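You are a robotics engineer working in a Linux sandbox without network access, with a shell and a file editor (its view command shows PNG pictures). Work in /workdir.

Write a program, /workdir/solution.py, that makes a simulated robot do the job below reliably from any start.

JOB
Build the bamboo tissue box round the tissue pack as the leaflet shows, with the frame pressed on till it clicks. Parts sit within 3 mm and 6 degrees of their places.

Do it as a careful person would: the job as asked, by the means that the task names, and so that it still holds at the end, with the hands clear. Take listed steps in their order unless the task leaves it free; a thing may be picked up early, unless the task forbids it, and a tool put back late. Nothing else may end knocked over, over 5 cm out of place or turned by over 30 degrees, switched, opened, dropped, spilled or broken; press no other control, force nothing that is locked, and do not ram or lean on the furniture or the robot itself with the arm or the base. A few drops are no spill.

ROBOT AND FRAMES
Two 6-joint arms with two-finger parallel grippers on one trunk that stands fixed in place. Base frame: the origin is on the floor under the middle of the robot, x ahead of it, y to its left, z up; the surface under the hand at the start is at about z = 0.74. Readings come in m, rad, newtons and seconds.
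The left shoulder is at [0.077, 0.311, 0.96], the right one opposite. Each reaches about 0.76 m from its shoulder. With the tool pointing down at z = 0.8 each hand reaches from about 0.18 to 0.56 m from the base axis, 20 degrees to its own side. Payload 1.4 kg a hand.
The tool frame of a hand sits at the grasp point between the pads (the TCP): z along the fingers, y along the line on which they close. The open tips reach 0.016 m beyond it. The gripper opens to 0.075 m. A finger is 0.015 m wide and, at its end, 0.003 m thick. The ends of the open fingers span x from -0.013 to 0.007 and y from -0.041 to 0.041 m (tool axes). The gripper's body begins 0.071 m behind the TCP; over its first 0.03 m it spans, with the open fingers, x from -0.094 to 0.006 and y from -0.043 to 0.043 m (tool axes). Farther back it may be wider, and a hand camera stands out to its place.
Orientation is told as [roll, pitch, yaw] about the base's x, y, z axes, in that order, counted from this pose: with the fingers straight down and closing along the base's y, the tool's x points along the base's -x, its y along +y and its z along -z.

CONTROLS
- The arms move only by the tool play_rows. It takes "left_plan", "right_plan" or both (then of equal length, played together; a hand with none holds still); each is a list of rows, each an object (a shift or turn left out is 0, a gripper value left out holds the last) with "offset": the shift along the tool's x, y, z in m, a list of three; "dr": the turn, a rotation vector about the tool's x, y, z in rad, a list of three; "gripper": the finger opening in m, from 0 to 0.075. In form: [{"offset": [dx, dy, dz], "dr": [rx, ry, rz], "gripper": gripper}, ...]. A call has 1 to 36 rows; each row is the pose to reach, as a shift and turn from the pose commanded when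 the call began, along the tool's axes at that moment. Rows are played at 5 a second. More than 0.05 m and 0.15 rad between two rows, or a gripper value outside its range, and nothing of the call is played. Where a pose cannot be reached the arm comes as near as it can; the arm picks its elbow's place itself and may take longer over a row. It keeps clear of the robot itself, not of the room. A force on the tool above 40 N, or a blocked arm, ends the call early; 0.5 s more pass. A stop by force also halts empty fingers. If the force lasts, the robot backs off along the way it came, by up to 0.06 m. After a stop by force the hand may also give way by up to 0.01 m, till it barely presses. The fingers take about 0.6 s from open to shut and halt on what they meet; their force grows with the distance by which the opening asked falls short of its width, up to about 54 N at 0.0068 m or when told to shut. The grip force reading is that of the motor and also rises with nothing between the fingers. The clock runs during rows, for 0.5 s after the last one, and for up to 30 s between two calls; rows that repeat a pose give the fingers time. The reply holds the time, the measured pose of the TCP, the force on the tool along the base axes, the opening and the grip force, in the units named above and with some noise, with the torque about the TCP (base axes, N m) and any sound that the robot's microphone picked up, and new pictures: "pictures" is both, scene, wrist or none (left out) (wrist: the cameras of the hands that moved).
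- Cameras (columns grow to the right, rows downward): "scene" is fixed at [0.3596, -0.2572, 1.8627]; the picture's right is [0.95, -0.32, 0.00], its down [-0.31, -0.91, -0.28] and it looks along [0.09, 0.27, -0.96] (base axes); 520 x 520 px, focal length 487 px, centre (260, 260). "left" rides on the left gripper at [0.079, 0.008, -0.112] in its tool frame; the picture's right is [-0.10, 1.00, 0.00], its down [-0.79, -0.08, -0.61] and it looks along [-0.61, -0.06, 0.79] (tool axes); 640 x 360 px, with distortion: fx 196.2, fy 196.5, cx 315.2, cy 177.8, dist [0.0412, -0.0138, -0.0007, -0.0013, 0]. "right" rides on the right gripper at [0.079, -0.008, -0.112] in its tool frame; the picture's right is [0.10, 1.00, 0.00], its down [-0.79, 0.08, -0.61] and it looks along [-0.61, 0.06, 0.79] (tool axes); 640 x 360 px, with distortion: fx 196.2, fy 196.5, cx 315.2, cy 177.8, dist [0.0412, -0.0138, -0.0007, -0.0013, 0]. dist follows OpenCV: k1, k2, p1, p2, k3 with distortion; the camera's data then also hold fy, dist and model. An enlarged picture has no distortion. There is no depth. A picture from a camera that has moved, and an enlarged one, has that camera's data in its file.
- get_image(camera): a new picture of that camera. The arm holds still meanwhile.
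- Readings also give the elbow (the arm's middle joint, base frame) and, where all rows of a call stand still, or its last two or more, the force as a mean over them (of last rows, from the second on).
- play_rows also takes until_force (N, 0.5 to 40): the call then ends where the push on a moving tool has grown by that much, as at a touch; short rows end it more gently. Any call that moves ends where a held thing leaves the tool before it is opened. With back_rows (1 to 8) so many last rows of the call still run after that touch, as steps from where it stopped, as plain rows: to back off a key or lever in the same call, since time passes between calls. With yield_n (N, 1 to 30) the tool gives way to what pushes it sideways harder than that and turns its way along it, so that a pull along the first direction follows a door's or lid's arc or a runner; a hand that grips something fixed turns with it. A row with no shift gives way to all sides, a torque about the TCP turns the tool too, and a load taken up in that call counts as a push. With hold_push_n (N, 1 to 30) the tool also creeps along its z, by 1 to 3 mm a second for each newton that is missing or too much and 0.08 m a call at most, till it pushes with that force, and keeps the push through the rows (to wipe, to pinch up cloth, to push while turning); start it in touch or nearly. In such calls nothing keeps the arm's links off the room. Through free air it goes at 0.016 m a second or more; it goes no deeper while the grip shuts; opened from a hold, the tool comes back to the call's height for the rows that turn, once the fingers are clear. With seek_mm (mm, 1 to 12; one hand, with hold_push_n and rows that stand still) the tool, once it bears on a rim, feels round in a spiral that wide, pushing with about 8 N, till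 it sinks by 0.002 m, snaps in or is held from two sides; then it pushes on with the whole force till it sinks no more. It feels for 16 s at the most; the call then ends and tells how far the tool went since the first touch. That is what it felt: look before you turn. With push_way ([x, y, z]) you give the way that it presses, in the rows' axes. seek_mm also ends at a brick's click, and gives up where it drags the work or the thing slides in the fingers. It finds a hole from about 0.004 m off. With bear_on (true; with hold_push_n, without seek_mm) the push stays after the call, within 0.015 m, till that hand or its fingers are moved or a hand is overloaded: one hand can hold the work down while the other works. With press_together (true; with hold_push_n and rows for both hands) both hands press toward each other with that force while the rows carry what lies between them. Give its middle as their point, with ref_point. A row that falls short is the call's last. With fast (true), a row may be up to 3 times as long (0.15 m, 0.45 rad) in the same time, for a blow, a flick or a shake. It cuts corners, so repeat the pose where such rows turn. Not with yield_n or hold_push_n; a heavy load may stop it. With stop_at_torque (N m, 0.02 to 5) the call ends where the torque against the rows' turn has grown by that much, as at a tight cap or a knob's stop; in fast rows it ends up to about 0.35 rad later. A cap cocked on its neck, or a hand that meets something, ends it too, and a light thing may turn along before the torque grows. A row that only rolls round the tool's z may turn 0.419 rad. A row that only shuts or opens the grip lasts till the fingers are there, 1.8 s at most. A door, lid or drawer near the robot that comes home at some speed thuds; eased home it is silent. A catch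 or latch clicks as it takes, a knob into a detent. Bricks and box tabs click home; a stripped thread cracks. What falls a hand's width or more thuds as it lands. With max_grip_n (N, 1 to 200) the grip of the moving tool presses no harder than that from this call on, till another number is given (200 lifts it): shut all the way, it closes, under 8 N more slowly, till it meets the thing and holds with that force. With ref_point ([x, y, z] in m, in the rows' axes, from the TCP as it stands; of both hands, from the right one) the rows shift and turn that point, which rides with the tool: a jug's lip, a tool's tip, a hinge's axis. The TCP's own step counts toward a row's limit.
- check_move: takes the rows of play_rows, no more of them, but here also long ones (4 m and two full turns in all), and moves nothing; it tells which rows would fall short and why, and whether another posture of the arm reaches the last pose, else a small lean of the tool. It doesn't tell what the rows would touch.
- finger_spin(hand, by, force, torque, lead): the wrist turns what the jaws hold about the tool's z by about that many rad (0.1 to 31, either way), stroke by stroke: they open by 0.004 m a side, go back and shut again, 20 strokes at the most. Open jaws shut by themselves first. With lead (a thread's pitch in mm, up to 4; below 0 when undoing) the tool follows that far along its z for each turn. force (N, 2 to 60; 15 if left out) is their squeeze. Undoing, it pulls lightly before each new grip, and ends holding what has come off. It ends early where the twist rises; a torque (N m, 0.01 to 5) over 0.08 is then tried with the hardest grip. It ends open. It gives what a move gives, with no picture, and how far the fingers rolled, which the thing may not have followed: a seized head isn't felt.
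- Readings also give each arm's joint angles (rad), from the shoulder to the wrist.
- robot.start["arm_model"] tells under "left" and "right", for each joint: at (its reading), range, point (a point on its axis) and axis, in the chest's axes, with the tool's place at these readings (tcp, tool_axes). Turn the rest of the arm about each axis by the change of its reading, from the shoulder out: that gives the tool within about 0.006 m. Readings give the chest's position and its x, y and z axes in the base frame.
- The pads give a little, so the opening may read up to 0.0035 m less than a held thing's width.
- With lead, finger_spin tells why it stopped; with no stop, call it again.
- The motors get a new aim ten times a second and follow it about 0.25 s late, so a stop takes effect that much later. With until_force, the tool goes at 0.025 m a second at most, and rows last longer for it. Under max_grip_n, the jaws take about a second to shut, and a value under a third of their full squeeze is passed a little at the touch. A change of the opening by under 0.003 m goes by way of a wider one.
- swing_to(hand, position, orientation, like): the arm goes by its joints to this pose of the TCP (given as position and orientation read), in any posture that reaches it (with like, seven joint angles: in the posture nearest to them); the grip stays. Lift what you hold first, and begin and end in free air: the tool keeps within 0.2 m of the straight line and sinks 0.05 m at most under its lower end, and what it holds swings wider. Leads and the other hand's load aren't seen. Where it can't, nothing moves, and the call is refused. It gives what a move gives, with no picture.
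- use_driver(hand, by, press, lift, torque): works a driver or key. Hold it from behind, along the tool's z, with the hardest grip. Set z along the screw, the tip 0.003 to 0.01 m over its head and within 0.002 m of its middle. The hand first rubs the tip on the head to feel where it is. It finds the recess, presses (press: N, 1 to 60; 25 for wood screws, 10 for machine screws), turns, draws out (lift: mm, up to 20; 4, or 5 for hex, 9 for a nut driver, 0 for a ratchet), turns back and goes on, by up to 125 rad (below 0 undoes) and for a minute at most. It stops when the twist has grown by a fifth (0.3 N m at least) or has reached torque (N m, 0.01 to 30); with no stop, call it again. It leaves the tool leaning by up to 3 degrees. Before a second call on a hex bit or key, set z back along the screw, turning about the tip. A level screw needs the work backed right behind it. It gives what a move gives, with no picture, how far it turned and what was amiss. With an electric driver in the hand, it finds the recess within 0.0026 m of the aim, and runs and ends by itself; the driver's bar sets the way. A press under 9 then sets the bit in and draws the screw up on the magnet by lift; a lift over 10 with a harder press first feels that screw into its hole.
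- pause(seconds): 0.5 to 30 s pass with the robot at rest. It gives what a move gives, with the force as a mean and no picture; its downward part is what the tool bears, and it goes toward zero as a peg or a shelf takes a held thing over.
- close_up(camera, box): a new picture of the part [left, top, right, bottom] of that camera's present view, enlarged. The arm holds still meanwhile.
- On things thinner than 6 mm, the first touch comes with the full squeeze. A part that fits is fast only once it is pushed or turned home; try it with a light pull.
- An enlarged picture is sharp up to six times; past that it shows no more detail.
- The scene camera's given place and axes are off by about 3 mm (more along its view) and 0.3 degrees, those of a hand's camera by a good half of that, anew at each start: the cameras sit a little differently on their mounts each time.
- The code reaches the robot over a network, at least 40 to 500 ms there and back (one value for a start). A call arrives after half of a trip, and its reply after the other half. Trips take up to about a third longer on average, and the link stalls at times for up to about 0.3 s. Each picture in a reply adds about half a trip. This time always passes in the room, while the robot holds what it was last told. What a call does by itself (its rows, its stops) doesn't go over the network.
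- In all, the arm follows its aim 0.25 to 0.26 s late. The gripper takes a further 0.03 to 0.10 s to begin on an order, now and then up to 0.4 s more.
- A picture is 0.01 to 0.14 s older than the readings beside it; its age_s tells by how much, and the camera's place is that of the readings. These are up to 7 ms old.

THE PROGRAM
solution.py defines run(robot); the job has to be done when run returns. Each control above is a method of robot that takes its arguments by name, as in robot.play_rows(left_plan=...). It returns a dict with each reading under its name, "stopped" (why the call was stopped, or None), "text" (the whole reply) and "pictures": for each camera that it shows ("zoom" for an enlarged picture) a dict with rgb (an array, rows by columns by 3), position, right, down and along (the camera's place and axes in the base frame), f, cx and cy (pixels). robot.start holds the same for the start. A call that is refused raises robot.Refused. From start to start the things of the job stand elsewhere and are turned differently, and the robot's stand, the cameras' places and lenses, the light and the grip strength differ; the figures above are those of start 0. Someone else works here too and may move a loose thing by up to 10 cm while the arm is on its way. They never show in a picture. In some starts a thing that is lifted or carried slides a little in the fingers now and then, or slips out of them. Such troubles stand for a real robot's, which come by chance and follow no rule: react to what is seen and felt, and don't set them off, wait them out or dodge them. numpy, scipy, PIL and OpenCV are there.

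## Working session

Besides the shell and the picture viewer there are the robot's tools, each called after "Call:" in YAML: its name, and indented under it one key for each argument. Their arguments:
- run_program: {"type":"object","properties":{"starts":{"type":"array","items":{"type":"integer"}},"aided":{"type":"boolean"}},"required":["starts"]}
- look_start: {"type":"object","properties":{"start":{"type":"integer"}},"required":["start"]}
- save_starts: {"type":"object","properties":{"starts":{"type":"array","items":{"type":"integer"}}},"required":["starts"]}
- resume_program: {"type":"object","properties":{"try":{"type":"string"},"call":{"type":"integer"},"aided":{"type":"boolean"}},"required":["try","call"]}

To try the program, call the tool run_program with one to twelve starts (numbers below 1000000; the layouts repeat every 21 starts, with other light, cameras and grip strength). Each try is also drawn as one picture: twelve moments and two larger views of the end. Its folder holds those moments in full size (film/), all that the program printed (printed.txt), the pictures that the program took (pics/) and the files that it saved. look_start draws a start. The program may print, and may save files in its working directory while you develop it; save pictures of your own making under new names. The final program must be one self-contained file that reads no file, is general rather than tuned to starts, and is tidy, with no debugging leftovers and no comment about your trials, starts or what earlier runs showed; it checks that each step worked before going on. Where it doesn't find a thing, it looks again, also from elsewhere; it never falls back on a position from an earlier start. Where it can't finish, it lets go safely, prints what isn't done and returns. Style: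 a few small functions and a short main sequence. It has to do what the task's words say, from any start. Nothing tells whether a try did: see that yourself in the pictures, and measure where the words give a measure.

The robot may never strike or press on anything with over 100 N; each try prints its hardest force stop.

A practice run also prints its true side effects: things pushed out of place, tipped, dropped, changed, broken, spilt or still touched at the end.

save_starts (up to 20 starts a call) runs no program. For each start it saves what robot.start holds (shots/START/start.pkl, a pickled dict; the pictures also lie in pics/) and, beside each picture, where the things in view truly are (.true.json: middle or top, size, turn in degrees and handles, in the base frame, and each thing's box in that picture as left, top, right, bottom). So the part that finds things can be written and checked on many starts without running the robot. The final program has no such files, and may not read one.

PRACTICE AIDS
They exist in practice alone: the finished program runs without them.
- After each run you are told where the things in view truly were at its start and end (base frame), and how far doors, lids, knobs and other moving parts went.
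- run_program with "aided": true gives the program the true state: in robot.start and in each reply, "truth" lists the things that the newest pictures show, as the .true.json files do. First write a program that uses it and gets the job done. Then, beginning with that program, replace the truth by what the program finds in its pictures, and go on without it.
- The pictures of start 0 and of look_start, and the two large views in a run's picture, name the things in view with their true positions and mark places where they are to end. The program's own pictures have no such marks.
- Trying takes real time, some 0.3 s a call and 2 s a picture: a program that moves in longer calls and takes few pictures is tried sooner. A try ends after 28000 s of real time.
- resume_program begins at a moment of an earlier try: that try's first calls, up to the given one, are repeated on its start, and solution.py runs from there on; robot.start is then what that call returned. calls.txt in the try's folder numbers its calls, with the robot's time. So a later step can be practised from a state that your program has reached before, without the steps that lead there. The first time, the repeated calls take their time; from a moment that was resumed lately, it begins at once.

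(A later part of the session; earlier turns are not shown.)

```bash
cd /workdir && cat dev/dbg.py && grep -n "DEBUG" src/*.py | grep -v "print(" | cut -c1-220; cat src/a_kin.py
```

```text
import pickle, time, builtins, traceback
from PIL import Image
np.set_printoptions(precision=2,suppress=True,linewidth=200)
OUT=open('out.txt','w'); NLOOK=[0]; DUMP=True; T0=time.time()
def print(*a): builtins.print(*a,file=OUT,flush=True)
def drawfit(fit,s=1.5):
    im=cv2.resize(fit.view.rgb,None,fx=s,fy=s,interpolation=cv2.INTER_CUBIC)
    if len(fit.rest)==0: return im
    for p in fit.pixels(fit.amount*0): cv2.circle(im,tuple(((p+.5)*s-.5).round().astype(int)),0,(255,255,0),-1)
    for p,f in zip(fit.pixels(fit.amount),fit.found):
        cv2.circle(im,tuple((((p+.5)*s-.5)*16).round().astype(int)),14,(0,0,255) if f>.5 else (255,0,0),-1,cv2.LINE_AA,4)
    return im
def mm(t): return np.r_[t[:3]*1000,np.degrees(t[3:])].round(1)
def record(arm,fit,focus):
    NLOOK[0]+=1; Image.fromarray(drawfit(fit)).save(f'look{NLOOK[0]:03d}.jpg',quality=88)
    if DUMP: pickle.dump(dict(rgb=fit.view.rgb,f=fit.view.f,centre=fit.view.centre,camera=fit.view.camera,bodies=[(b.kind,fit.pose_of(b),b is arm.load,b.base.kind if b.base else None) for b in fit.bodies],gap=arm.gap,tool=arm.tool,hand=arm.hand),open(f'look{NLOOK[0]:03d}.pkl','wb'))
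    T=arm.tool; back=inv(fit.motions()[0])
    s=f'  look{NLOOK[0]:03d} {arm.hand[0]} tool {mm(gap_between(back@T,T))}'
    for b in focus: s+=f' | {b.kind} {fit.support(b):.2f}/{fit.seen(b):.0f} {mm(gap_between((np.eye(4) if b is arm.load else back)@fit.pose_of(b),b.pose))}'
    if arm.load and getattr(arm.robot,'truth',None):
        c=[t for t in arm.robot.truth if KIND.get(t['name'])==arm.load.kind]
        if c:
            pts=np.vstack(arm.load.shape.corners); mid=(pts.min(0)*(arm.load.kind=='post')+pts.max(0))/2*Z
            t=min(c,key=lambda t:norm(np.array(t['centre'])-arm.load.pose[:3,3]-mid))
            s+=f" || inhand true {(apply(inv(back@T),np.array(t['centre']))*1000).round(1)} est {(apply(inv(T)@fit.pose_of(arm.load),mid)*1000).round(1)} tilt {t['tilt']}"
    print(s)
KIND={'floor board':'board','grooved post':'post','short panel':'short','long panel':'long','tissue pack':'pack','press plate':'plate','slotted lid':'lid','box frame':'frame','post stand':'stand','panel rack':'rack'}
class Rec:
    def __init__(s, robot): s.r=robot; s.start=robot.start; s.Refused=robot.Refused; s.n=0; s.truth=None
    def __getattr__(s, name):
        def f(**k):
            s.n+=1; r=getattr(s.r,name)(**k)
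            if 'truth' in r: s.truth=r['truth']
            if name=='get_image': Image.fromarray(r['pictures']['scene']['rgb']).save(f'scene{s.n}.png') if 'scene' in r['pictures'] else 0; pickle.dump(r['pictures'],open(f'scene{s.n}.pkl','wb'))
            if name=='get_image' and s.truth and s.n>30: print('TRUTH',' '.join(f"{KIND[t['name']]}{np.array(t['centre'])*1000//1}y{t['yaw']}t{t['tilt']}".replace('.','') for t in s.truth if t['name'] in KIND))
            if name=='pause' and 'heard' in r['text']: print(r['text'])
            if name in('play_rows','swing_to'):
                h=k.get('hand') or ('left' if 'left_plan' in k else 'right')
                ex=[l for l in r['text'].split('\n') if not l.startswith(('left_','right_','time','chest','left joints','right joints'))]
                print(f"    #{s.n} t{r['time']} {name[:5]} {h[0]} n{len(k.get(h+'_plan',[]))}",{a:b for a,b in k.items() if a not in('left_plan','right_plan','hand','position','orientation')} or '',r[h+'_position'],'F',r[h+'_force'],'gap',r[h+'_finger_gap'],r[h+'_gripper_force'],ex or '')
            return r
        return f
_run=run
def run(robot):
    try: _run(Rec(robot))
    except BaseException: print(traceback.format_exc()); builtins.print(traceback.format_exc()[-600:])
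    print('real',round(time.time()-T0),'cpu',round(time.process_time()))
src/e_arm.py:248:        self.given = inv(self.reading) @ camera_pose(picture)  # DEBUG
src/e_arm.py:295:        record(self, fit, focus)  # DEBUG
import contextlib
import functools
import itertools
import math
from collections import namedtuple

import cv2
import numpy as np
from numpy.linalg import inv, norm
from scipy.spatial import ConvexHull
from scipy.spatial.transform import Rotation

# ---------------------------------------------------------------- poses

X, Y, Z = np.eye(3)
DOWN = np.diag([-1.0, 1.0, -1.0])


def rot(vector):
    return cv2.Rodrigues(np.asarray(vector, float))[0]


def rotvec(matrix):
    return Rotation.from_matrix(matrix[:3, :3]).as_rotvec()


def pose(position=(0, 0, 0), matrix=np.eye(3)):
    out = np.eye(4)
    out[:3, :3], out[:3, 3] = matrix, position
    return out


def flat(x, y, z, yaw=0.0):
    return pose((x, y, z), rot(Z * yaw))


def turned(t, quarters):
    return t @ flat(0, 0, 0, quarters * math.pi / 2)


def apply(t, points):
    return np.asarray(points, float) @ t[:3, :3].T + t[:3, 3]


def shifted(t, vector):
    return pose(t[:3, 3] + vector, t[:3, :3])


def gap_between(t, other):
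    """The shift and the turn, along the base's axes, that take the other pose to this one."""
    return np.r_[t[:3, 3] - other[:3, 3], rotvec(t[:3, :3] @ other[:3, :3].T)]


def nudged(t, twist):
    return pose(t[:3, 3] + twist[:3], rot(twist[3:]) @ t[:3, :3])


def between(start, end, pace, turn=0.12):
    """Evenly spaced poses after the start, up to the end."""
    twist = gap_between(end, start)
    count = max(1, math.ceil(norm(twist[:3]) / pace), math.ceil(norm(twist[3:]) / turn))
    return [nudged(start, twist * (k + 1) / count) for k in range(count)]


def yaw_of(t):
    return math.atan2(t[1, 0], t[0, 0])


def upright(t):
    return t[2, 2] > 0.7


def wrap(angle, period=2 * math.pi):
    return (angle + period / 2) % period - period / 2


# ---------------------------------------------------------------- arm kinematics

SIDE = {"left": 1.0, "right": -1.0}
SHOULDER = {hand: np.array([0.06, 0.3 * side, 0.96]) for hand, side in SIDE.items()}
UPPER, FORE, FORE_BEND = 0.264, math.hypot(0.245, 0.06), math.atan2(0.06, 0.245)
WRIST, HAND, HAND_OFFSET = 0.074, 0.1663, 0.044
Q_LOW = np.array([-2.583, -1.536, 0.035, -1.536, 0.035, -2.059])
Q_HIGH = np.array([3.019, 2.059, 3.054, 1.536, 3.107, 2.059])


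def chain(hand, q):
    """Tool pose, and a point and the axis of each of the six joints."""
    s = SIDE[hand]
    point, frame, points, axes = SHOULDER[hand], np.eye(3), [], []
    steps = ((-s * Z, 0, (0.02, 0, 0)), (Y, 0, (0, 0, UPPER)), (Y, 1, (0.245, 0, 0.06)),
             (Y, 1, (0, 0, -WRIST)), (s * X, 1, (0, 0, 0)), (s * Z, 0, (-HAND_OFFSET, 0, -HAND)))
    for angle, (axis, square, link) in zip(q, steps):
        points.append(point)
        axes.append(frame @ axis)
        frame = frame @ rot(axis * (angle - square * math.pi / 2))
        point = point + frame @ link
    return pose(point, frame @ DOWN), np.array(points), np.array(axes)


def forward(hand, q):
    return chain(hand, q)[0]


def inverse(hand, tool, short=0.0):
    """Joint angles for a tool pose, stretching the arm to no less than so short of full; and how much it has to spare."""
    s = SIDE[hand]
    wrist = tool[:3, 3] - HAND_OFFSET * tool[:3, 0] - HAND * tool[:3, 2] - SHOULDER[hand]
    heading = math.atan2(wrist[1], wrist[0])
    c, n = math.cos(heading), math.sin(heading)
    local = np.array([[c, n, 0], [-n, c, 0], [0, 0, 1]]) @ tool[:3, :3]
    pitch = math.atan2(-local[0, 2], -local[2, 2])
    lean = math.asin(min(1.0, max(-1.0, local[1, 2])))
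    roll = yaw_of(rot(-X * lean) @ rot(-Y * pitch) @ local @ DOWN)
    out = math.hypot(wrist[0], wrist[1]) - 0.02 + WRIST * math.sin(pitch)
    up = wrist[2] + WRIST * math.cos(pitch)
    span = math.hypot(out, up)
    cosine = (min(span, UPPER + FORE - short) ** 2 - UPPER ** 2 - FORE ** 2) / (2 * UPPER * FORE)
    bend = math.acos(min(1.0, max(-1.0, cosine)))
    q2 = math.atan2(out, up) - math.atan2(FORE * math.sin(bend), UPPER + FORE * math.cos(bend))
    q3 = bend + FORE_BEND
    q = np.array([-s * heading, q2, q3, wrap(pitch - q2 - q3 + math.pi), s * lean + math.pi / 2, s * roll])
    return q, UPPER + FORE - short - span


def twists(tool, points, axes):
    """How the tool shifts and turns for a turn about each of these axes."""
    return np.c_[np.cross(axes, tool[:3, 3] - points), axes]


def joint_shares(hand, q):
    """How the joints turn, damped near full stretch, to shift the tool along each axis."""
    rates = twists(*chain(hand, q))
    return np.linalg.solve(rates @ rates.T + 1e-4 * np.eye(6), rates[:, :3])
```

```bash
cd /workdir && cat src/b_shapes.py src/c_vision.py
```

```text
# ---------------------------------------------------------------- shapes of the kit (drawn in mm)

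TABLE = 0.74
GREEN, WOOD, WHITE, GREY, BEYOND = range(5)


def rectangle(length, width, x=0.0, y=0.0):
    return np.array([(1, -1), (1, 1), (-1, 1), (-1, -1)]) * (length / 2, width / 2) + (x, y)


def chamfered(length, width, cut):
    return np.array([corner - np.sign(corner) * step for k, corner in enumerate(rectangle(length, width))
                     for step in ((cut, 0), (0, cut))[::(-1) ** k]])


def oval(length, width, x=0.0, y=0.0, sides=24):
    angles = np.arange(sides) * 2 * math.pi / sides
    return np.c_[np.cos(angles) * length / 2 + x, np.sin(angles) * width / 2 + y]


class Shape:
    """Points along the edges of a part, for finding it, and convex solids, for what it hides or hits."""

    def __init__(self, colour=WOOD):
        self.colour, self.solids, self.corners = colour, [], []
        self.edges = np.zeros((0, 14))

    def edge(self, start, end, face, other, smooth=False):
        start, end = np.array(start) / 1000, np.array(end) / 1000
        length = norm(end - start)
        count = max(1, round(length / (0.002 if length < 0.03 else 0.004)))
        points = start + np.outer((np.arange(count) + 0.5) / count, end - start)
        rest = np.r_[(end - start) / length, face, other, length / count, smooth]
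        self.edges = np.vstack([self.edges, np.c_[points, np.tile(rest, (count, 1))]])
        return self

    def prism(self, outline, low, high, hole=False, top=True, foot=True, upright=True):
        after = np.roll(outline, -1, axis=0)
        along = after - outline
        normals = np.c_[along[:, 1], -along[:, 0], np.zeros(len(along))] / norm(along, axis=1)[:, None]
        normals = -normals if hole else normals
        for a, b, normal, before in zip(outline, after, normals, np.roll(normals, 1, axis=0)):
            if top:
                self.edge((*a, high), (*b, high), normal, Z)
            if foot:
                self.edge((*a, low), (*b, low), normal, normal if hole else -Z)
            if upright and not hole:
                self.edge((*a, low), (*a, high), normal, before, smooth=normal @ before > 0.8)
        return self

    def hull(self, points):
        points = np.array(points) / 1000
        self.solids.append(np.unique(ConvexHull(points).equations.round(6), axis=0))
        self.corners.append(points)
        return self

    def solid(self, outline, low, high):
        return self.hull([(*p, z) for p in outline for z in (low, high)])

    def block(self, outline, low, high, **edges):
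        return self.prism(outline, low, high, **edges).solid(outline, low, high)

    def ring(self, outer, inner, low, high):
        """Solids round an opening, both outlines having the same number of corners."""
        for k in range(len(outer)):
            self.solid([outer[k - 1], outer[k], inner[k], inner[k - 1]], low, high)
        return self


CORNERS = np.array([(-64, -49), (64, -49), (64, 49), (-64, 49)])
STAND_PLACES, RACK_PLACES = (-82.5, -27.5, 27.5, 82.5), (-63, -21, 21, 63)


def make_board():
    shape = Shape().block(rectangle(150, 120), 0, 16)
    for x, y in CORNERS:
        shape.prism(rectangle(10.7, 10.7, x, y), 6, 16, hole=True, foot=False)
    for y in (-33, 33):
        shape.block(rectangle(70, 6, 0, y), 16, 22, foot=False)
    return shape


def make_post():
    """Origin under the shoulder; the grooves face +x and +y."""
    outline = np.array([(-10, -10), (10, -10), (10, -2.7), (5, -2.7), (5, 2.7), (10, 2.7), (10, 10), (2.7, 10),
                        (2.7, 5), (-2.7, 5), (-2.7, 10), (-10, 10)])
    shape = Shape().prism(outline, 0, 75, foot=False, upright=False).block(rectangle(20, 20), 0, 75, top=False)
    for side in (-2.7, 2.7):
        shape.edge((10, side, 0), (10, side, 75), X, X).edge((side, 10, 0), (side, 10, 75), Y, Y)
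    shape.block(rectangle(10, 10), -10, 0, top=False)
    return shape.prism(oval(8, 8, sides=12), 75, 81, foot=False, top=False).solid(oval(8, 8, sides=6), 75, 83)


def make_stand():
    shape = Shape().block(rectangle(220, 50), 0, 18)
    for x in STAND_PLACES:
        shape.prism(rectangle(10.6, 10.6, x), 8, 18, hole=True, foot=False)
    return shape


def make_rack():
    shape = Shape().block(rectangle(132, 160), 0, 20)
    for y in RACK_PLACES:
        shape.prism(rectangle(122, 5.6, 0, y), 6, 20, hole=True, foot=False)
    return shape


def make_slotted(length, width, low, high, slot):
    shape = Shape().prism(rectangle(length, width), low, high).prism(oval(*slot), 0, high, hole=True)
    outer = np.array([(1, 0), (1, 1), (0, 1), (-1, 1), (-1, 0), (-1, -1), (0, -1), (1, -1)]) * (length / 2, width / 2)
    return shape.ring(outer, oval(*slot, sides=8) * 1.05, low, high)


def make_pack():
    """It is rounded and green along its foot, so only its white silhouette and the oval on top are looked for."""
    shape, waist, top = Shape(WHITE), chamfered(103, 57.4, 2), chamfered(99, 53.4, 2)
    along = np.roll(waist, -1, axis=0) - waist
    normals = np.c_[along[:, 1], -along[:, 0], np.zeros(8)] / norm(along, axis=1)[:, None]
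    for k in range(8):
        (a, b), (c, d), normal = waist[[k - 1, k]], top[[k - 1, k]], normals[k - 1]
        shape.edge((*c, 50), (*d, 50), Z, normal + Z, True).edge((*a, 48), (*b, 48), normal, normal + Z, True)
        shape.edge((*b, 2), (*b, 48), normal, normals[k], True)
        if abs(normal[0]) > 0.9:
            shape.edge((*a, 2), (*b, 2), normal, -Z, True)
    shape.prism(oval(62.4, 20.9), 50, 50, hole=True, foot=False)
    return shape.hull([(*p, z) for outline, z in ((top, 0), (waist, 2), (waist, 48), (top, 50)) for p in outline])


def make_panel(length):
    """Drawn flat and stood up. Seen edge-on, only the short edges at its corners place it, so they count fivefold."""
    outline = chamfered(length, 74, 1.5) + (0, 37)
    shape = Shape().prism(outline, -2, 2, upright=False)
    for x, y in np.repeat(outline, 5, axis=0):
        slant, on_end = np.sign([x, y - 37, 0]), abs(x) == length / 2
        shape.edge((x, y, -1.5), (x, y, 1.5), slant, slant * (X if on_end else Y), smooth=not on_end)
    shape.edges = shape.edges[:, [0, 2, 1, 3, 5, 4, 6, 8, 7, 9, 11, 10, 12, 13]]
    return shape.hull([(x, y, z) for x, z in outline for y in (-2, 2)])


def make_frame():
    outer, inner = rectangle(150, 120), rectangle(108, 78)
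    shape = Shape().prism(outer, 0, 12).prism(inner, 0, 12, hole=True).ring(outer, inner, 0, 12)
    for x, y in CORNERS:
        shape.prism(oval(9.7, 9.7, x, y, 12), 0, 12, hole=True, foot=False)
    return shape


SHAPES = {
    "board": make_board(), "post": make_post(), "stand": make_stand(), "rack": make_rack(), "frame": make_frame(),
    "short": make_panel(87), "long": make_panel(117), "pack": make_pack(),
    "plate": make_slotted(100, 56, 0, 10, (64, 28)), "lid": make_slotted(122, 92, 6, 14, (64, 28)),
}


TIP = 0.0156
FINGER = ((14.2, -5, 2.8), (-4, -20.6, 6), (-12, -31, 9), (-36, -62, 21), (-47, -96, 25), (-75, -96, 25))


def make_finger(side):
    """From the finger's sections: how far along the tool, where its back edge lies, and how thick it is."""
    shape = Shape(GREY)
    for pair in zip(FINGER, FINGER[1:]):
        shape.hull([(x, side * y, z) for z, back, thick in pair for x in (6.5, back) for y in (4 * (z < -30), thick)])
    (tip, back, thick), (root, wide, thicker) = FINGER[:2]
    rim = np.array([(wide, 0, root), (back, 0, tip), (6.5, 0, tip), (6.5, thick, tip), (6.5, thicker, root)]) * (1, side, 1)
    for start, end in zip(rim, rim[1:]):
        shape.edge(start, end, X, -Z)
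    return shape


FINGERS = {side: make_finger(side) for side in (-1, 1)}
PALM = Shape(GREY).solid(rectangle(104, 88, -44), -88, -56).solid(oval(60, 60, -44, sides=8), -200, -88)


class Body:
    """A part at a pose; its base is the part that it stands in or on. One that has fallen may lie askew."""

    def __init__(self, kind, at, base=None, shape=None, fallen=False):
        self.kind, self.pose, self.base, self.shape, self.fallen = kind, at, base, shape or SHAPES[kind], fallen

    def solids(self):
        return [apply(self.pose, corners) for corners in self.shape.corners]

    def points(self):
        return np.vstack(self.solids())


def gripper(tool, gap):
    fingers = [Body("finger", tool @ pose(Y * side * gap / 2), shape=FINGERS[side]) for side in (-1, 1)]
    return fingers + [Body("palm", tool, shape=PALM)]


def lattice(low, high, spacing):
    """Points on the faces of a box."""
    axes = [np.linspace(a, b, math.ceil((b - a) / spacing) + 1) for a, b in zip(low, high)]
    points = np.array(list(itertools.product(*axes)))
    return points[((points == low) | (points == high)).any(axis=1)] / 1000


@functools.cache
def hull_points(kind):
    """Points all over the box round a part."""
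    corners = np.vstack(SHAPES[kind].corners) * 1000
    return lattice(np.minimum(corners.min(axis=0), 0), corners.max(axis=0), 9)


def make_blade():
    heights, backs, thicknesses = np.array(FINGER[::-1]).T
    levels = (TIP * 1000, 8, 2, -4, -10, -16, -23, -30, -36, -42, -47, -58)
    return np.vstack([lattice((np.interp(z, heights, backs), 0, z), (6.5, np.interp(z, heights, thicknesses), z), 8) for z in levels])


BLADE = make_blade()
HOUSING = np.vstack([lattice((-95, -43, -110), (7, 43, -68), 15), lattice((-74, -30, -190), (-14, 30, -125), 15),
                     lattice((-5, -10, -128), (74, 10, -116), 15), lattice((74, -20, -132), (98, 20, -108), 15)])
LINK = 0.04 * np.array([(0, 0, -1)] + [(0.8 * math.cos(a), 0.8 * math.sin(a), -0.6) for a in np.arange(8) * math.pi / 4])


def blades(gap):
    """Points on the two fingers, in the tool's frame."""
    return np.vstack([(BLADE + Y * gap / 2) * (1, side, 1) for side in (-1, 1)])


# ---------------------------------------------------------------- pictures


def ramp(value, low, high):
    return np.clip((value - low) / (high - low), 0, 1)


def sample(image, pixels):
    grid = np.ascontiguousarray(pixels.reshape(-1, pixels.shape[-2], 2), np.float32)
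    out = cv2.remap(image, grid, None, cv2.INTER_LINEAR, borderMode=cv2.BORDER_REPLICATE)
    return out.reshape(pixels.shape[:-1] + image.shape[2:])


def shades(colours, pixels):
    """Samples of a picture's colours; white in the shade may look green or grey, and beyond the bare table anything may lie."""
    out = sample(colours, pixels)
    out[..., WHITE] += 0.35 * (out[..., GREEN] + out[..., GREY])
    return np.concatenate([out, np.maximum(out[..., GREEN, None], 0.6)], axis=-1)


def on_table(origin, rays, extent):
    """Whether each ray meets the table within this extent about the middle of the work."""
    ground = origin + rays * (TABLE - origin[2]) / np.minimum(rays[:, 2:], -1e-6)
    return (np.abs(ground[:, :2] - (0.47, 0)) < extent).all(axis=1)


class View:
    """A picture with its camera, and how much each pixel looks like table, wood, white or gripper."""

    def __init__(self, picture, camera=None):
        self.rgb, self.f, self.centre = picture["rgb"], picture["f"], np.array([picture["cx"], picture["cy"]]) - 0.5
        self.camera = camera_pose(picture) if camera is None else camera
        self.size = np.array(self.rgb.shape[1::-1])
        self.smooth = cv2.GaussianBlur(self.rgb.astype(np.float32), (0, 0), 0.7)
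        self.tint = np.log((self.smooth + 3) / (self.table_colour() + 3)).astype(np.float32)
        red, green, blue = self.tint.transpose(2, 0, 1)
        wood = ramp(red - blue, 0.14, 0.3) * ramp(self.smooth[..., 2], 250, 220)
        table = ramp(green - (red + blue) / 2, -0.13, -0.07) * (1 - wood)
        white = (1 - wood) * ramp(blue, 0.1, 0.35) * (1 - table * ramp(blue, 0.6, 0.4))
        self.colours = np.dstack([table * (1 - white), wood, white, (1 - wood) * (1 - table) * (1 - white)]).astype(np.float32)

    def table_colour(self):
        """The middle colour of what is green on the table, however warm or cold the camera's cast."""
        pixels = 4 * np.indices(self.size // 4).reshape(2, -1).T
        colours = self.smooth[pixels[:, 1], pixels[:, 0]]
        red, green, blue = np.log(colours + 1).T
        bare = (2 * green - red - blue > 0.22) & (np.abs(red - blue) < 0.45) & (colours[:, 1] > 30)
        bare &= on_table(self.camera[:3, 3], self.rays(pixels), (0.5, 0.7))
        return np.median(colours[bare], axis=0) if bare.mean() > 0.02 else np.array([95.0, 116.0, 96.0])

    def project(self, points):
        local = (points - self.camera[:3, 3]) @ self.camera[:3, :3]
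        return self.centre + self.f * local[..., :2] / np.maximum(local[..., 2:], 1e-3)

    def rays(self, pixels):
        return np.c_[(pixels - self.centre) / self.f, np.ones(len(pixels))] @ self.camera[:3, :3].T

    def slopes(self, points):
        """Pixels moved per metre moved, for each point."""
        local = (points - self.camera[:3, 3]) @ self.camera[:3, :3]
        axes = self.camera[:3, :3].T
        return self.f * (axes[:2] - local[:, :2, None] / local[:, 2:, None] * axes[2]) / local[:, 2:, None]

    def inside(self, pixels, border=3):
        return ((pixels > border) & (pixels < self.size - 1 - border)).all(axis=-1)


def camera_pose(picture):
    axes = np.c_[picture["right"], picture["down"], picture["along"]]
    return pose(picture["position"], Rotation.from_matrix(axes).as_matrix())


def cast(origin, rays, bodies):
    """How far along each ray the first body lies, and that body's colour."""
    nearest, colour = np.full(len(rays), np.inf), np.where(on_table(origin, rays, (0.28, 0.55)), GREEN, BEYOND)
    for body in bodies:
        start, ways = apply(inv(body.pose), origin), rays @ body.pose[:3, :3]
        for planes in body.shape.solids:
            speed = ways @ planes[:, :3].T + 1e-12
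            reach = -(planes[:, :3] @ start + planes[:, 3] + 0.0001) / speed
            enter = np.where(speed < 0, reach, -np.inf).max(axis=1)
            hit = (enter < np.where(speed > 0, reach, np.inf).min(axis=1)) & (enter > 0) & (enter < nearest)
            nearest[hit], colour[hit] = enter[hit], body.shape.colour
    return nearest, colour


class Outline:
    """The points on the bodies' edges that a camera should see, with the colour due on either side."""

    def __init__(self, view, bodies):
        eye = view.camera[:3, 3]
        rows = []
        for index, body in enumerate(bodies):
            edges = body.shape.edges
            towards = apply(inv(body.pose), eye) - edges[:, :3]
            towards /= norm(towards, axis=1)[:, None]
            one, other = (towards * edges[:, 6:9]).sum(axis=1), (towards * edges[:, 9:12]).sum(axis=1)
            edges = edges[np.where(edges[:, 13] > 0, one * other < 0, np.maximum(one, other) > 0.02)]
            rows.append(np.c_[apply(body.pose, edges[:, :3]), edges[:, 3:6] @ body.pose[:3, :3].T, edges[:, 12],
                              np.full(len(edges), index)])
        rows = np.vstack(rows)
        rows = rows[((rows[:, :3] - eye) @ view.camera[:3, 2] > 0.03) & view.inside(view.project(rows[:, :3]))]
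        sight = rows[:, :3] - eye
        rows = rows[cast(eye, sight, bodies)[0] > 1 - 0.002 / norm(sight, axis=1)]
        pixels = view.project(rows[:, :3])
        along = np.einsum("nij,nj->ni", view.slopes(rows[:, :3]), rows[:, 3:6]) * rows[:, 6:7]
        spacing = norm(along, axis=1) + 1e-9
        along /= spacing[:, None]
        normals = along[:, ::-1] * (-1, 1)
        sides = np.stack([cast(eye, view.rays(pixels + s * normals), bodies)[1] for s in (-2.5, 2.5)], axis=1)
        own = np.array([body.shape.colour for body in bodies])[rows[:, 7].astype(int)]
        bare = np.isin(sides, (GREEN, BEYOND)).sum(axis=1)
        keep = np.where(own == GREY, bare == 1, (sides != GREY).all(axis=1) & (bare < 2))
        self.points, self.owner, self.sides = rows[keep, :3], rows[keep, 7].astype(int), sides[keep]
        self.along, self.normals = along[keep], normals[keep]
        faint = (self.sides[:, 0] == self.sides[:, 1]) | (self.sides == BEYOND).any(axis=1)
        self.weights = np.minimum(spacing[keep] / 6, 1) * np.where(faint, 0.6, 1)


def edge_candidates(view, outline, pixels, reach):
    """Offsets of the picture's edges across each outline point, and how well each of them fits it."""
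    steps = np.arange(-reach - 3, reach + 4)
    lines = pixels[:, None] + steps[:, None] * outline.normals[:, None]
    profile = sum(sample(view.smooth, lines + shift * outline.along[:, None]) for shift in (-1.5, 0, 1.5)) / 3
    change = norm(profile[:, 2:] - profile[:, :-2], axis=2)
    before, peak, after = change[:, 1:-3], change[:, 2:-2], change[:, 3:-1]
    offsets = steps[3:-3] + np.clip((after - before) / (2 * (2 * peak - before - after) + 1e-6), -0.5, 0.5)
    strength = ramp(peak / (profile[:, 3:-3].sum(axis=2) / 3 + 20), 0.035, 0.14) * (peak >= before) * (peak > after)
    colours, rows = shades(view.colours, lines), np.arange(len(pixels))
    low, high = colours[rows, :, outline.sides[:, 0]], colours[rows, :, outline.sides[:, 1]]
    match = np.maximum(low[:, :-6], low[:, 1:-5]) * np.maximum(high[:, 6:], high[:, 5:-1])
    return offsets, strength * (0.08 + 0.92 * match) * view.inside(pixels)[:, None]


class Freedom:
    """A way in which some bodies may lie off their assumed place: a spread of shifts and turns about a frame."""

    def __init__(self, bodies, frame, spread):
        spread = np.asarray(spread, float)
        self.bodies, self.frame = bodies, frame
        self.spread = spread if spread.ndim == 2 else np.diag(spread)[:, spread > 0]

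    def motion(self, amount):
        twist = self.spread @ amount
        return self.frame @ pose(twist[:3], rot(twist[3:])) @ inv(self.frame)

    def rates(self, points):
        axes = self.frame[:3, :3]
        turns = np.cross((axes @ self.spread[3:]).T, (points - self.frame[:3, 3])[:, None])
        return axes @ self.spread[:3] + turns.transpose(0, 2, 1)


class Fit:
    """Moves bodies within their freedoms till their edges lie on those of the picture."""

    def __init__(self, view, bodies, freedoms, focus=()):
        self.view, self.bodies, self.freedoms = view, bodies, freedoms
        self.cuts = np.cumsum([0] + [f.spread.shape[1] for f in freedoms])
        self.amount, self.score = np.zeros(self.cuts[-1]), 0.0
        self.information = np.eye(len(self.amount))
        self.look_from(self.amount)
        if len(self.outline.points) > 8:
            trials = [self.refine(start, scales) for start, scales in self.starts()]
            best = max(trials, key=lambda trial: trial[1])[0]
            for freedom, first, last in zip(freedoms, self.cuts, self.cuts[1:]):
                if len(freedom.bodies) == 1 and freedom.bodies[0] in focus:
                    trials += [self.refine(start, (2, 1.5, 1)) for start in self.leaps(best, slice(first, last))]
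                    best = max(trials, key=lambda trial: trial[1])[0]
            self.look_from(best)
            if len(self.outline.points) > 8:
                self.amount, self.score = self.refine(best, (1.5, 1, 0.8, 0.7, 0.7))

    def motions(self, amount=None):
        amount = self.amount if amount is None else amount
        return [f.motion(amount[a:b]) for f, a, b in zip(self.freedoms, self.cuts, self.cuts[1:])]

    def moved(self, amount):
        """The whole motion of each body; freedoms that are listed later act first."""
        out = [np.eye(4) for _ in self.bodies]
        for freedom, motion in zip(self.freedoms, self.motions(amount)):
            out = [t @ motion if body in freedom.bodies else t for t, body in zip(out, self.bodies)]
        return np.array(out)

    def pose_of(self, body):
        return self.moved(self.amount)[self.bodies.index(body)] @ body.pose

    def look_from(self, amount):
        moved = self.moved(amount)
        line = self.outline = Outline(self.view, [Body(b.kind, t @ b.pose, shape=b.shape) for t, b in zip(moved, self.bodies)])
        back = inv(moved)[line.owner]
        self.rest = np.einsum("nij,nj->ni", back[:, :3, :3], line.points) + back[:, :3, 3]
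        rates = [f.rates(self.rest) * np.array([b in f.bodies for b in self.bodies])[line.owner, None, None]
                 for f in self.freedoms]
        self.rates = self.view.slopes(line.points) @ np.concatenate(rates, axis=2)
        self.found = np.zeros(len(line.points))

    def pixels(self, amount):
        moved = self.moved(amount)[self.outline.owner]
        return self.view.project(np.einsum("nij,nj->ni", moved[:, :3, :3], self.rest) + moved[:, :3, 3])

    def starts(self):
        """Guesses to refine: the assumed place and, if that is vague, the places where the colours agree best."""
        line = self.outline
        vague = np.percentile(norm(np.einsum("ni,nik->nk", line.normals, self.rates), axis=1), 75)
        out = [(self.amount, (3, 2, 1.5, 1))]
        border = np.flatnonzero(line.sides[:, 0] != line.sides[:, 1])
        if vague < 2 or len(border) < 10:
            return out
        border = border[::max(1, len(border) // 200)]
        random, pixels = np.random.default_rng(0), self.pixels(self.amount)[border]
        guesses, step = np.zeros((1, len(self.amount))), 1.3 * (np.abs(self.rates[border]).max(axis=(0, 1)) > vague / 4)
        for blur in (vague / 3, vague / 6, vague / 12):
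            colours = cv2.GaussianBlur(self.view.colours, (0, 0), max(1.0, blur))
            guesses = guesses[random.integers(len(guesses), size=1500)] + step * random.normal(size=(1500, len(self.amount)))
            moved = pixels + np.einsum("nik,gk->gni", self.rates[border], guesses)
            apart = max(2.0, blur) * line.normals[border]
            change = shades(colours, moved + apart) - shades(colours, moved - apart)
            rows = np.arange(len(border))
            agree = (change[:, rows, line.sides[border, 1]] - change[:, rows, line.sides[border, 0]]) @ line.weights[border]
            order = np.argsort(0.3 * (guesses ** 2).sum(axis=1) - agree)
            guesses, step = guesses[order[:25]], step / 3.5
        return out + [(guess, (4, 3, 2, 1.5, 1)) for guess in guesses[[0, 4, 12]]]

    def leaps(self, amount, own, reach=45):
        """Guesses at one freedom that put the most points on edges, even on edges too far off to pull them."""
        line, random = self.outline, np.random.default_rng(0)
        rates = np.einsum("ni,nik->nk", line.normals, self.rates[..., own])
        points, vague = np.flatnonzero(rates.any(axis=1)), np.abs(rates).max(axis=0) > 2
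        fits = np.minimum(2 * edge_candidates(self.view, line, self.pixels(amount), reach)[1], 1)
        fits = cv2.dilate(fits, np.ones((1, 3))) + cv2.dilate(fits, np.ones((1, 5)))
        guesses = np.tile(amount, (6000, 1))
        guesses[:, own] = np.where(vague, 1.5 * random.normal(size=(6000, len(vague))), amount[own])
        steps = np.clip(((guesses - amount)[:, own] @ rates[points].T).round().astype(int), -reach, reach)
        order = np.argsort((guesses ** 2).sum(axis=1) - fits[points, steps + reach] @ line.weights[points])
        return guesses[order[[0, 1, 3, 8]]] if vague.any() else []

    def refine(self, amount, scales):
        line = self.outline
        rates = np.einsum("ni,nik->nk", line.normals, self.rates)
        for scale in scales:
            offsets, fits = edge_candidates(self.view, line, self.pixels(amount), int(2.5 * scale) + 1)
            start = amount
            for _ in range(4):
                near = fits * np.exp(-0.5 * ((offsets - (rates @ (amount - start))[:, None]) / scale) ** 2)
                total = near.sum(axis=1)
                weights = line.weights * total / (total + 0.15) / max(scale, 1) ** 2
                wanted = (near * offsets).sum(axis=1) / (total + 1e-9)
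                self.information = (rates.T * weights) @ rates + np.eye(len(amount))
                amount = start + np.linalg.solve(self.information, rates.T @ (weights * wanted) - start)
        self.found = np.minimum(2 * (fits * np.exp(-0.5 * ((offsets - (rates @ (amount - start))[:, None]) / 1.2) ** 2)).max(axis=1), 1)
        return amount, line.weights @ self.found - 0.5 * amount @ amount

    def seen(self, *bodies):
        """How much of these bodies' edges is in view."""
        return self.outline.weights[np.isin(self.outline.owner, [self.bodies.index(b) for b in bodies])].sum()

    def support(self, *bodies):
        """The share of these bodies' edges in view that was found."""
        mine = np.isin(self.outline.owner, [self.bodies.index(b) for b in bodies])
        return self.outline.weights[mine] @ self.found[mine] / (self.seen(*bodies) + 2)
```

```bash
cd /workdir && cat src/d_bench.py
```

```text
# ---------------------------------------------------------------- what lies where on the table

NEAR_CORNER, FAR_CORNER = np.array([0.1, -0.76]), np.array([0.96, 0.76])
CELL = 0.002
GRID = tuple(((FAR_CORNER - NEAR_CORNER) / CELL).round().astype(int))
SLACK = {"post": (0.3, 0.3, 0, 5, 5, 25), "short": (1.5, 0.5, 0, 20, 0, 5), "long": (1.5, 0.5, 0, 20, 0, 5)}
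FALLEN = (7, 7, 7, 80, 80, 80)
PANELS = ("short", "long")
LOOSE = ("frame", "lid", "stand", "rack", "board", "plate", "pack")


class Trouble(Exception):
    """A step did not go as planned."""


def cells(points):
    return np.clip(((points[..., :2] - NEAR_CORNER) / CELL).round().astype(int), 0, np.array(GRID) - 1)


def paint(image, indices, value):
    cv2.fillConvexPoly(image, cv2.convexHull(indices[:, ::-1].astype(np.int32)), value)


def grown(image, width):
    size = 2 * round(width / CELL) + 1
    return cv2.dilate(image, cv2.getStructuringElement(cv2.MORPH_ELLIPSE, (size, size)))


def slack(body):
    """How far a body may lie from where it was last seen: shifts and turns along its own axes."""
    return np.array(FALLEN if body.fallen else SLACK.get(body.kind, (1.2, 1.2, 0, 0, 0, 12))) / 1000


def levelled(at, height=TABLE):
    return flat(*at[:2, 3], height, yaw_of(at))


def as_packed(kind, at):
    """A thing as it comes with the kit, with the parts that stand in it."""
    body = Body(kind, at)
    if kind == "stand":
        return [body] + [Body("post", at @ flat(x / 1000, 0, 0.018), body) for x in STAND_PLACES]
    if kind == "rack":
        kinds = ("short", "short", "long", "long")
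        return [body] + [Body(k, at @ flat(0, y / 1000, 0.006), body) for k, y in zip(kinds, RACK_PLACES)]
    return [body]


def moved_to(group, at):
    motion = at @ inv(group[0].pose)
    return [Body(body.kind, motion @ body.pose) for body in group]


def shadow(view, points):
    """Where the camera sees these points against the table."""
    eye = view.camera[:3, 3]
    return eye + (points - eye) * (TABLE - eye[2]) / (points[:, 2:] - eye[2])


def plan_view(view):
    """The picture's colours, laid out on the table's grid."""
    spots = np.dstack([*(np.indices(GRID) * CELL + NEAR_CORNER[:, None, None]), np.full(GRID, TABLE)])
    pixels = view.project(spots)
    return sample(view.colours, pixels) * view.inside(pixels, 0)[..., None].astype(np.float32)


def likely_poses(view, colours, group, count=3):
    """The poses at which the group's silhouette best matches the plan view."""
    start, half = group[0].pose, 80
    contrast = np.maximum(colours[..., WOOD], colours[..., WHITE] * (len(group) > 1)) - colours[..., GREEN]
    if group[0].shape.colour == WHITE:
        contrast = colours[..., WHITE] - colours[..., GREEN]
    found = []
    for yaw in np.arange(-12, 12) * math.pi / 24:
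        at = pose(start[:3, 3], rot(Z * yaw) @ start[:3, :3])
        inner = np.zeros((2 * half + 1,) * 2, np.float32)
        for body in moved_to(group, at):
            for solid in body.solids():
                paint(inner, ((shadow(view, solid) - at[:3, 3])[:, :2] / CELL).round() + half, 1)
        rim = grown(inner, 0.008) - inner
        score = cv2.filter2D(contrast, -1, inner / inner.sum() - rim / rim.sum(), borderType=cv2.BORDER_CONSTANT)
        for _ in range(count):
            cell = np.array(np.unravel_index(score.argmax(), GRID))
            found.append((score.max(), pose((*(cell * CELL + NEAR_CORNER), at[2, 3]), at[:3, :3])))
            cv2.circle(score, (int(cell[1]), int(cell[0])), 25, -9, -1)
    best = []
    for score, at in sorted(found, key=lambda pair: -pair[0]):
        if score > 0.6 and len(best) < count and all(norm(at[:3, 3] - other[:3, 3]) > 0.04 for other in best):
            best.append(at)
    return best


def box_round(pixels, size, least, aspect=1.0):
    """A part of a picture that holds these pixels, to be enlarged."""
    low, high = np.clip(pixels.min(axis=0), 0, size), np.clip(pixels.max(axis=0), 0, size)
    extent = np.minimum(max(least, *((high - low) * (1, aspect))) / np.array([1, aspect]), size)
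    corner = np.clip((low + high - extent) / 2, 0, size - extent)
    return [int(v) for v in (*corner, *(corner + extent))]


def fit_group(view, group, others, shift, turn):
    """Fits a thing and what stands in it to a picture; gives the share of its edges found, and its parts' poses."""
    middle = pose(group[0].pose[:3, 3])
    scale = Freedom(group, middle, np.r_[0.006 * (middle - view.camera)[:3, 3], 0, 0, 0][:, None])
    whole = Freedom(group, middle, (shift, shift, 0, 0, 0, turn))
    fit = Fit(view, group + others, [scale, whole] + [Freedom([body], body.pose, slack(body)) for body in group[1:]])
    return fit.support(*group), [inv(fit.motions()[0]) @ fit.pose_of(body) for body in group]


class Relief:
    """The heights of some bodies over the table's grid, with a narrow and with a wide margin round them."""

    def __init__(self, bodies):
        heights = np.full(GRID, TABLE, np.float32)
        for solid in sorted((solid for body in bodies for solid in body.solids()), key=lambda s: s[:, 2].max()):
            paint(heights, cells(solid), float(solid[:, 2].max()))
        self.narrow, self.wide = grown(heights, 0.002), grown(heights, 0.008) + 0.005

    def clears(self, points, wide=False):
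        rows, columns = cells(points).T
        return bool((points[:, 2] > (self.wide if wide else self.narrow)[rows, columns]).all())


class Overhead:
    """The fixed camera."""

    def __init__(self, robot):
        self.robot, self.view, self.first = robot, None, None

    def overview(self):
        self.view = View(self.robot.get_image(camera="scene")["pictures"]["scene"])
        self.first = self.first or self.view
        return self.view

    def changes(self, view):
        """For each pixel of a close-up, whether anything has changed about there since the first picture."""
        change = cv2.dilate(ramp(norm(self.view.tint - self.first.tint, axis=2), 0.12, 0.25), np.ones((5, 5)))
        pixels = np.indices(view.size[::-1])[::-1].reshape(2, -1).T
        return sample(change, self.view.project(view.camera[:3, 3] + view.rays(pixels)).reshape(*view.size[::-1], 2))

    def picture(self, points):
        pixels = self.view.project(points)
        box = box_round(np.vstack([pixels - 8, pixels + 8]), self.view.size, max(88, 0.2 * self.view.f))
        return View(self.robot.close_up(camera="scene", box=box)["pictures"]["zoom"])


class Bench:
    """The things on the table, as last seen."""

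    def __init__(self):
        self.bodies = []

    def all(self, *kinds):
        return [body for body in self.bodies if body.kind in kinds]

    def group(self, body):
        return [body] + [other for other in self.bodies if other.base is body]

    def without(self, *bodies):
        return [body for body in self.bodies if body not in bodies]

    def shift(self, body, at):
        motion = at @ inv(body.pose)
        for member in self.group(body):
            member.pose = motion @ member.pose

    def drop(self, body):
        """Takes a part to have fallen straight down on what lies under it."""
        body.pose, body.base, body.fallen = landed(body.kind, body.pose, Z, self.without(body)), None, True

    def rest(self, body, sight):
        """Moves a fallen part along the line of sight to where it would rest, if it was seen about there."""
        at = landed(body.kind, body.pose, sight, self.without(body))
        if np.abs(Body(body.kind, at).points() - body.points()).max() < 0.0045:
            body.pose, body.fallen = at, at[2, 3] > TABLE + 0.001 or not upright(at)

    def search(self, camera, view, colours, group):
        """Looks for a group all over the table; gives the close-up in which it was found, or None."""
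        others, known, kind, trials = self.without(*group), group[0] in self.bodies, group[0].kind, []
        quarters, halves = (0, 1) if kind in ("rack", "board") else (0,), (0, 2) if kind == "rack" and not known else (0,)
        skips = (0, -0.055, 0.055) if kind == "stand" else (0,)
        for at in likely_poses(view, colours, moved_to(group, levelled(group[0].pose))):
            trials += [fit_group(view, moved_to(group, turned(at, k) @ pose(X * skip)), others, 0.006, 0.08) for k in quarters for skip in skips]
            if max(support for support, _ in trials) > 0.8:
                break
        for rough, (at, *_) in sorted(trials, key=lambda trial: -trial[0])[:2]:
            near = camera.picture(np.vstack([body.points() for body in moved_to(group, at)]))
            fits = [fit_group(near, moved_to(group, turned(at, k)), others, 0.003, 0.04) for k in halves]
            support, poses = max(fits, key=lambda trial: trial[0])
            print("search", kind, np.round([t[0] for t in trials], 2), np.round([t[0] for t in fits], 2))  # DEBUG
            if support + max(0, rough - 0.8) > 0.68:
                for body, at in zip(group, [guessed.pose for guessed in moved_to(group, poses[0])] if known else poses):
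                    body.pose = at
                return near
        return None

    def survey(self, camera, kinds):
        """Finds those of these things that are not yet known or have been moved; gives the kinds still missing."""
        view = camera.overview()
        colours, sought, missing = plan_view(view), [], []
        blank_out(view, colours, [body for body in self.bodies if (body.base or body).kind not in kinds and body.pose[2, 3] < TABLE + 0.02])
        for kind in kinds:
            known = self.all(kind)
            if not known:
                sought.append(as_packed(kind, flat(0.5, 0, TABLE)))
            else:
                group = self.group(known[0])
                support, poses = fit_group(view, group, self.without(*group), 0.003, 0.03)
                print("still", kind, round(support, 2), mm(gap_between(poses[0], group[0].pose)))  # DEBUG
                if support > (0.75 if len(group) == 1 else 0.6) and norm(gap_between(poses[0], group[0].pose)[:3]) < 0.005:
                    blank_out(view, colours, group)
                else:
                    sought.append(group)
        for group in sought:
            near = self.search(camera, view, colours, group)
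            if near is None:
                missing.append(group[0].kind)
                continue
            blank_out(view, colours, group)
            if group[0] not in self.bodies:
                self.bodies += group
                for post in [body for body in group if body.kind == "post"]:
                    post.pose = find_grooves(near, post, self.without(post))[1]
        return missing


def blank_out(view, colours, bodies):
    for body in bodies:
        for solid in body.solids():
            paint(colours, cells(shadow(view, solid)), (0, 0, 0, 1))


def fit_alone(view, body, at, others):
    """Fits a part to a picture from this pose; gives the share of its edges found, and its pose."""
    guess = Body(body.kind, at)
    fit = Fit(view, [guess] + others, [Freedom([guess], at, slack(body))])
    return fit.support(guess), fit.pose_of(guess)


def find_grooves(view, post, others, trust=0.0):
    """The best fit of all the ways in which a post can face; the way assumed so far starts with this much trust."""
    ends = [post.pose] if upright(post.pose) else [post.pose, post.pose @ pose(Z * 0.075, rot(X * math.pi))]
    fits = [fit_alone(view, post, turned(at, quarter), others) for at in ends for quarter in range(4)]
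    print("grooves", np.round([s[0] for s in fits], 2))  # DEBUG
    return max(fits, key=lambda fit: fit[0] + trust * (fit is fits[0]))


# ---------------------------------------------------------------- parts that have fallen


def landed(kind, at, way, others):
    """Where a part lies once it has come down along this line on its nearest face, far enough to be borne under its middle."""
    axes, box, heights = np.vstack([at[:3, :3].T, -at[:3, :3].T]), hull_points(kind), Relief(others).narrow
    lean = np.cross(axes[axes[:, 2].argmax()], Z)
    level = rot(lean * math.asin(norm(lean)) / (norm(lean) + 1e-9)) @ at[:3, :3]
    at = pose(apply(at, box.mean(axis=0)) - level @ box.mean(axis=0), level)
    levels = apply(at, box)[:, 2]
    underside = box[levels < levels.min() + 1e-4]
    for height in np.linspace(TABLE + 0.12, TABLE, 121):
        trial = shifted(at, way / way[2] * (height - levels.min()))
        borne = underside[heights[tuple(cells(apply(trial, underside)).T)] > height - 0.0005]
        if len(borne) and (np.abs(borne.mean(axis=0) - underside.mean(axis=0)) < np.ptp(underside, axis=0) / 4 + 1e-6).all():
            break
    return trial


def aligned(view, bodies):
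    """Corrects a picture's camera by the bodies in it; gives copies of them, moved to where it shows them."""
    groups = [[body] + [other for other in bodies if other.base is body] for body in bodies if not body.base]
    freedoms = [Freedom(group, group[0].pose, (0.0015, 0.0015, 0, 0, 0, 0.015)) for group in groups]
    fit = Fit(view, bodies, [Freedom(bodies, np.eye(4), (0.005, 0.005, 0.008, 0, 0, 0))] + freedoms)
    back = inv(fit.motions()[0])
    view.camera = back @ view.camera
    return [Body(body.kind, back @ fit.pose_of(body)) for body in bodies]


def clues(view, changes, bodies, colour):
    """What is new in a picture and not due to the bodies: edges, as cosine and sine of their doubled angle, and patches of a colour."""
    down, right = np.gradient(view.tint, axis=(0, 1))
    edges = ((right + 1j * down) ** 2).sum(axis=2)
    edges *= changes * cv2.dilate(view.colours[..., colour], np.ones((3, 3))) / (np.abs(edges) + 0.002)
    edges = np.dstack([edges.real, edges.imag])
    for pixel in view.project(Outline(view, bodies).points):
        cv2.circle(edges, pixel.round().astype(int), 3, (0, 0), -1)
    edges, colours = cv2.pyrDown(edges), cv2.pyrDown(view.colours)
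    pixels = 2 * np.indices(edges.shape[:2])[::-1].reshape(2, -1).T
    due = cast(view.camera[:3, 3], view.rays(pixels), bodies)[1].reshape(edges.shape[:2])
    return edges[..., 0], edges[..., 1], colours[..., colour] * np.where(due == colour, 1, 1.6).astype(np.float32) - 1


def templates(view, body):
    """What a body adds to each kind of clue, about the pixel of its middle."""
    outline, middle = Outline(view, [body]), view.project(body.points().mean(axis=0))
    half = int(np.abs(view.project(body.points()) - middle).max() / 2) + 2
    edges, patch = np.zeros((2 * half + 1,) * 2, np.complex64), np.zeros((2 * half + 1,) * 2, np.float32)
    offsets = ((view.project(outline.points) - middle) / 2).round().astype(int) + half
    np.add.at(edges, tuple(offsets.T[::-1]), (outline.normals @ (1, 1j)) ** 2 * outline.weights)
    for solid in body.solids():
        paint(patch, ((view.project(solid) - middle) / 2).round()[:, ::-1] + half, 1)
    return edges.real, edges.imag, patch * float(outline.weights.sum() / patch.sum() / 2)


def likely_falls(camera, kind, centre, others):
    """For each way in which a part may be turned, how well it explains a picture of this place at best, and in which pose."""
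    view = camera.picture(centre + 0.24 * np.array([X, -X, Y, -Y]))
    images = clues(view, camera.changes(view), aligned(view, others), SHAPES[kind].colour)
    eye, middle = view.camera[:3, 3], np.vstack(SHAPES[kind].corners).mean(axis=0)
    for lean, yaw in itertools.product((0, math.pi / 2) if kind == "post" else (0,), np.arange(48) * math.pi / 48):
        turn = rot(Z * yaw) @ rot(X * lean)
        kernels = templates(view, Body(kind, pose(centre - turn @ middle, turn)))
        score = sum(cv2.filter2D(image, -1, kernel, borderType=cv2.BORDER_CONSTANT) for image, kernel in zip(images, kernels))
        _, peak, _, pixel = cv2.minMaxLoc(score)
        ray = view.rays(2 * np.array([pixel]))[0]
        yield peak, pose(eye + ray * (centre[2] - eye[2]) / ray[2] - turn @ middle, turn)


def find_at(camera, body, poses, others):
    """Tells whether a fallen part lies at one of these poses, and if so puts it there."""
    view = camera.picture(np.vstack([Body(body.kind, at).points() for at in poses]))
    others = aligned(view, others)
    fits = [(*fit_alone(view, body, at, others), at) for at in poses]
    print("   find_at", body.kind, [(round(float(s), 2), round(float(norm((found - at)[:3, 3]) * 1000))) for s, found, at in fits])  # DEBUG
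    fits = [(support, at) for support, found, at in fits if support > 0.75 and norm((found - at)[:2, 3]) < 0.01]
    if fits:
        body.pose = max(fits, key=lambda fit: fit[0])[1]
    return bool(fits)


def find_anywhere(camera, body, others):
    """Looks all over the table for a fallen part, and closely at the likeliest places; tells whether it was found."""
    matches, tried, guess, best = [], [], Body(body.kind, body.pose, fallen=True), 0.64
    for centre in np.array(list(itertools.product((0.36, 0.66), (-0.36, 0, 0.36), (TABLE + 0.03,)))):
        matches += likely_falls(camera, body.kind, centre, others)
    for _, at in sorted((match for match in matches if match[1][0, 3] < 0.81), key=lambda match: -match[0]):
        if len(tried) < 5 and best < 0.85 and all(norm(gap_between(at, other) / (0.02, 0.02, 1, 1, 1, 1.6)) > 1 for other in tried):
            tried.append(at)
            view = camera.picture(Body(body.kind, at).points())
            around = aligned(view, others)
            sight = apply(at, hull_points(body.kind)).mean(axis=0) - view.camera[:3, 3]
            support, guess.pose = fit_alone(view, guess, landed(body.kind, at, sight, around), around)
            if body.kind == "post":
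                support, guess.pose = find_grooves(view, guess, around)
            print("   anywhere", body.kind, round(_, 1), round(support, 2), guess.pose[:3, 3] * 1000, upright(guess.pose))  # DEBUG
            if support > best:
                best, body.pose = support, landed(body.kind, guess.pose, sight, around)
    return best > 0.64
```

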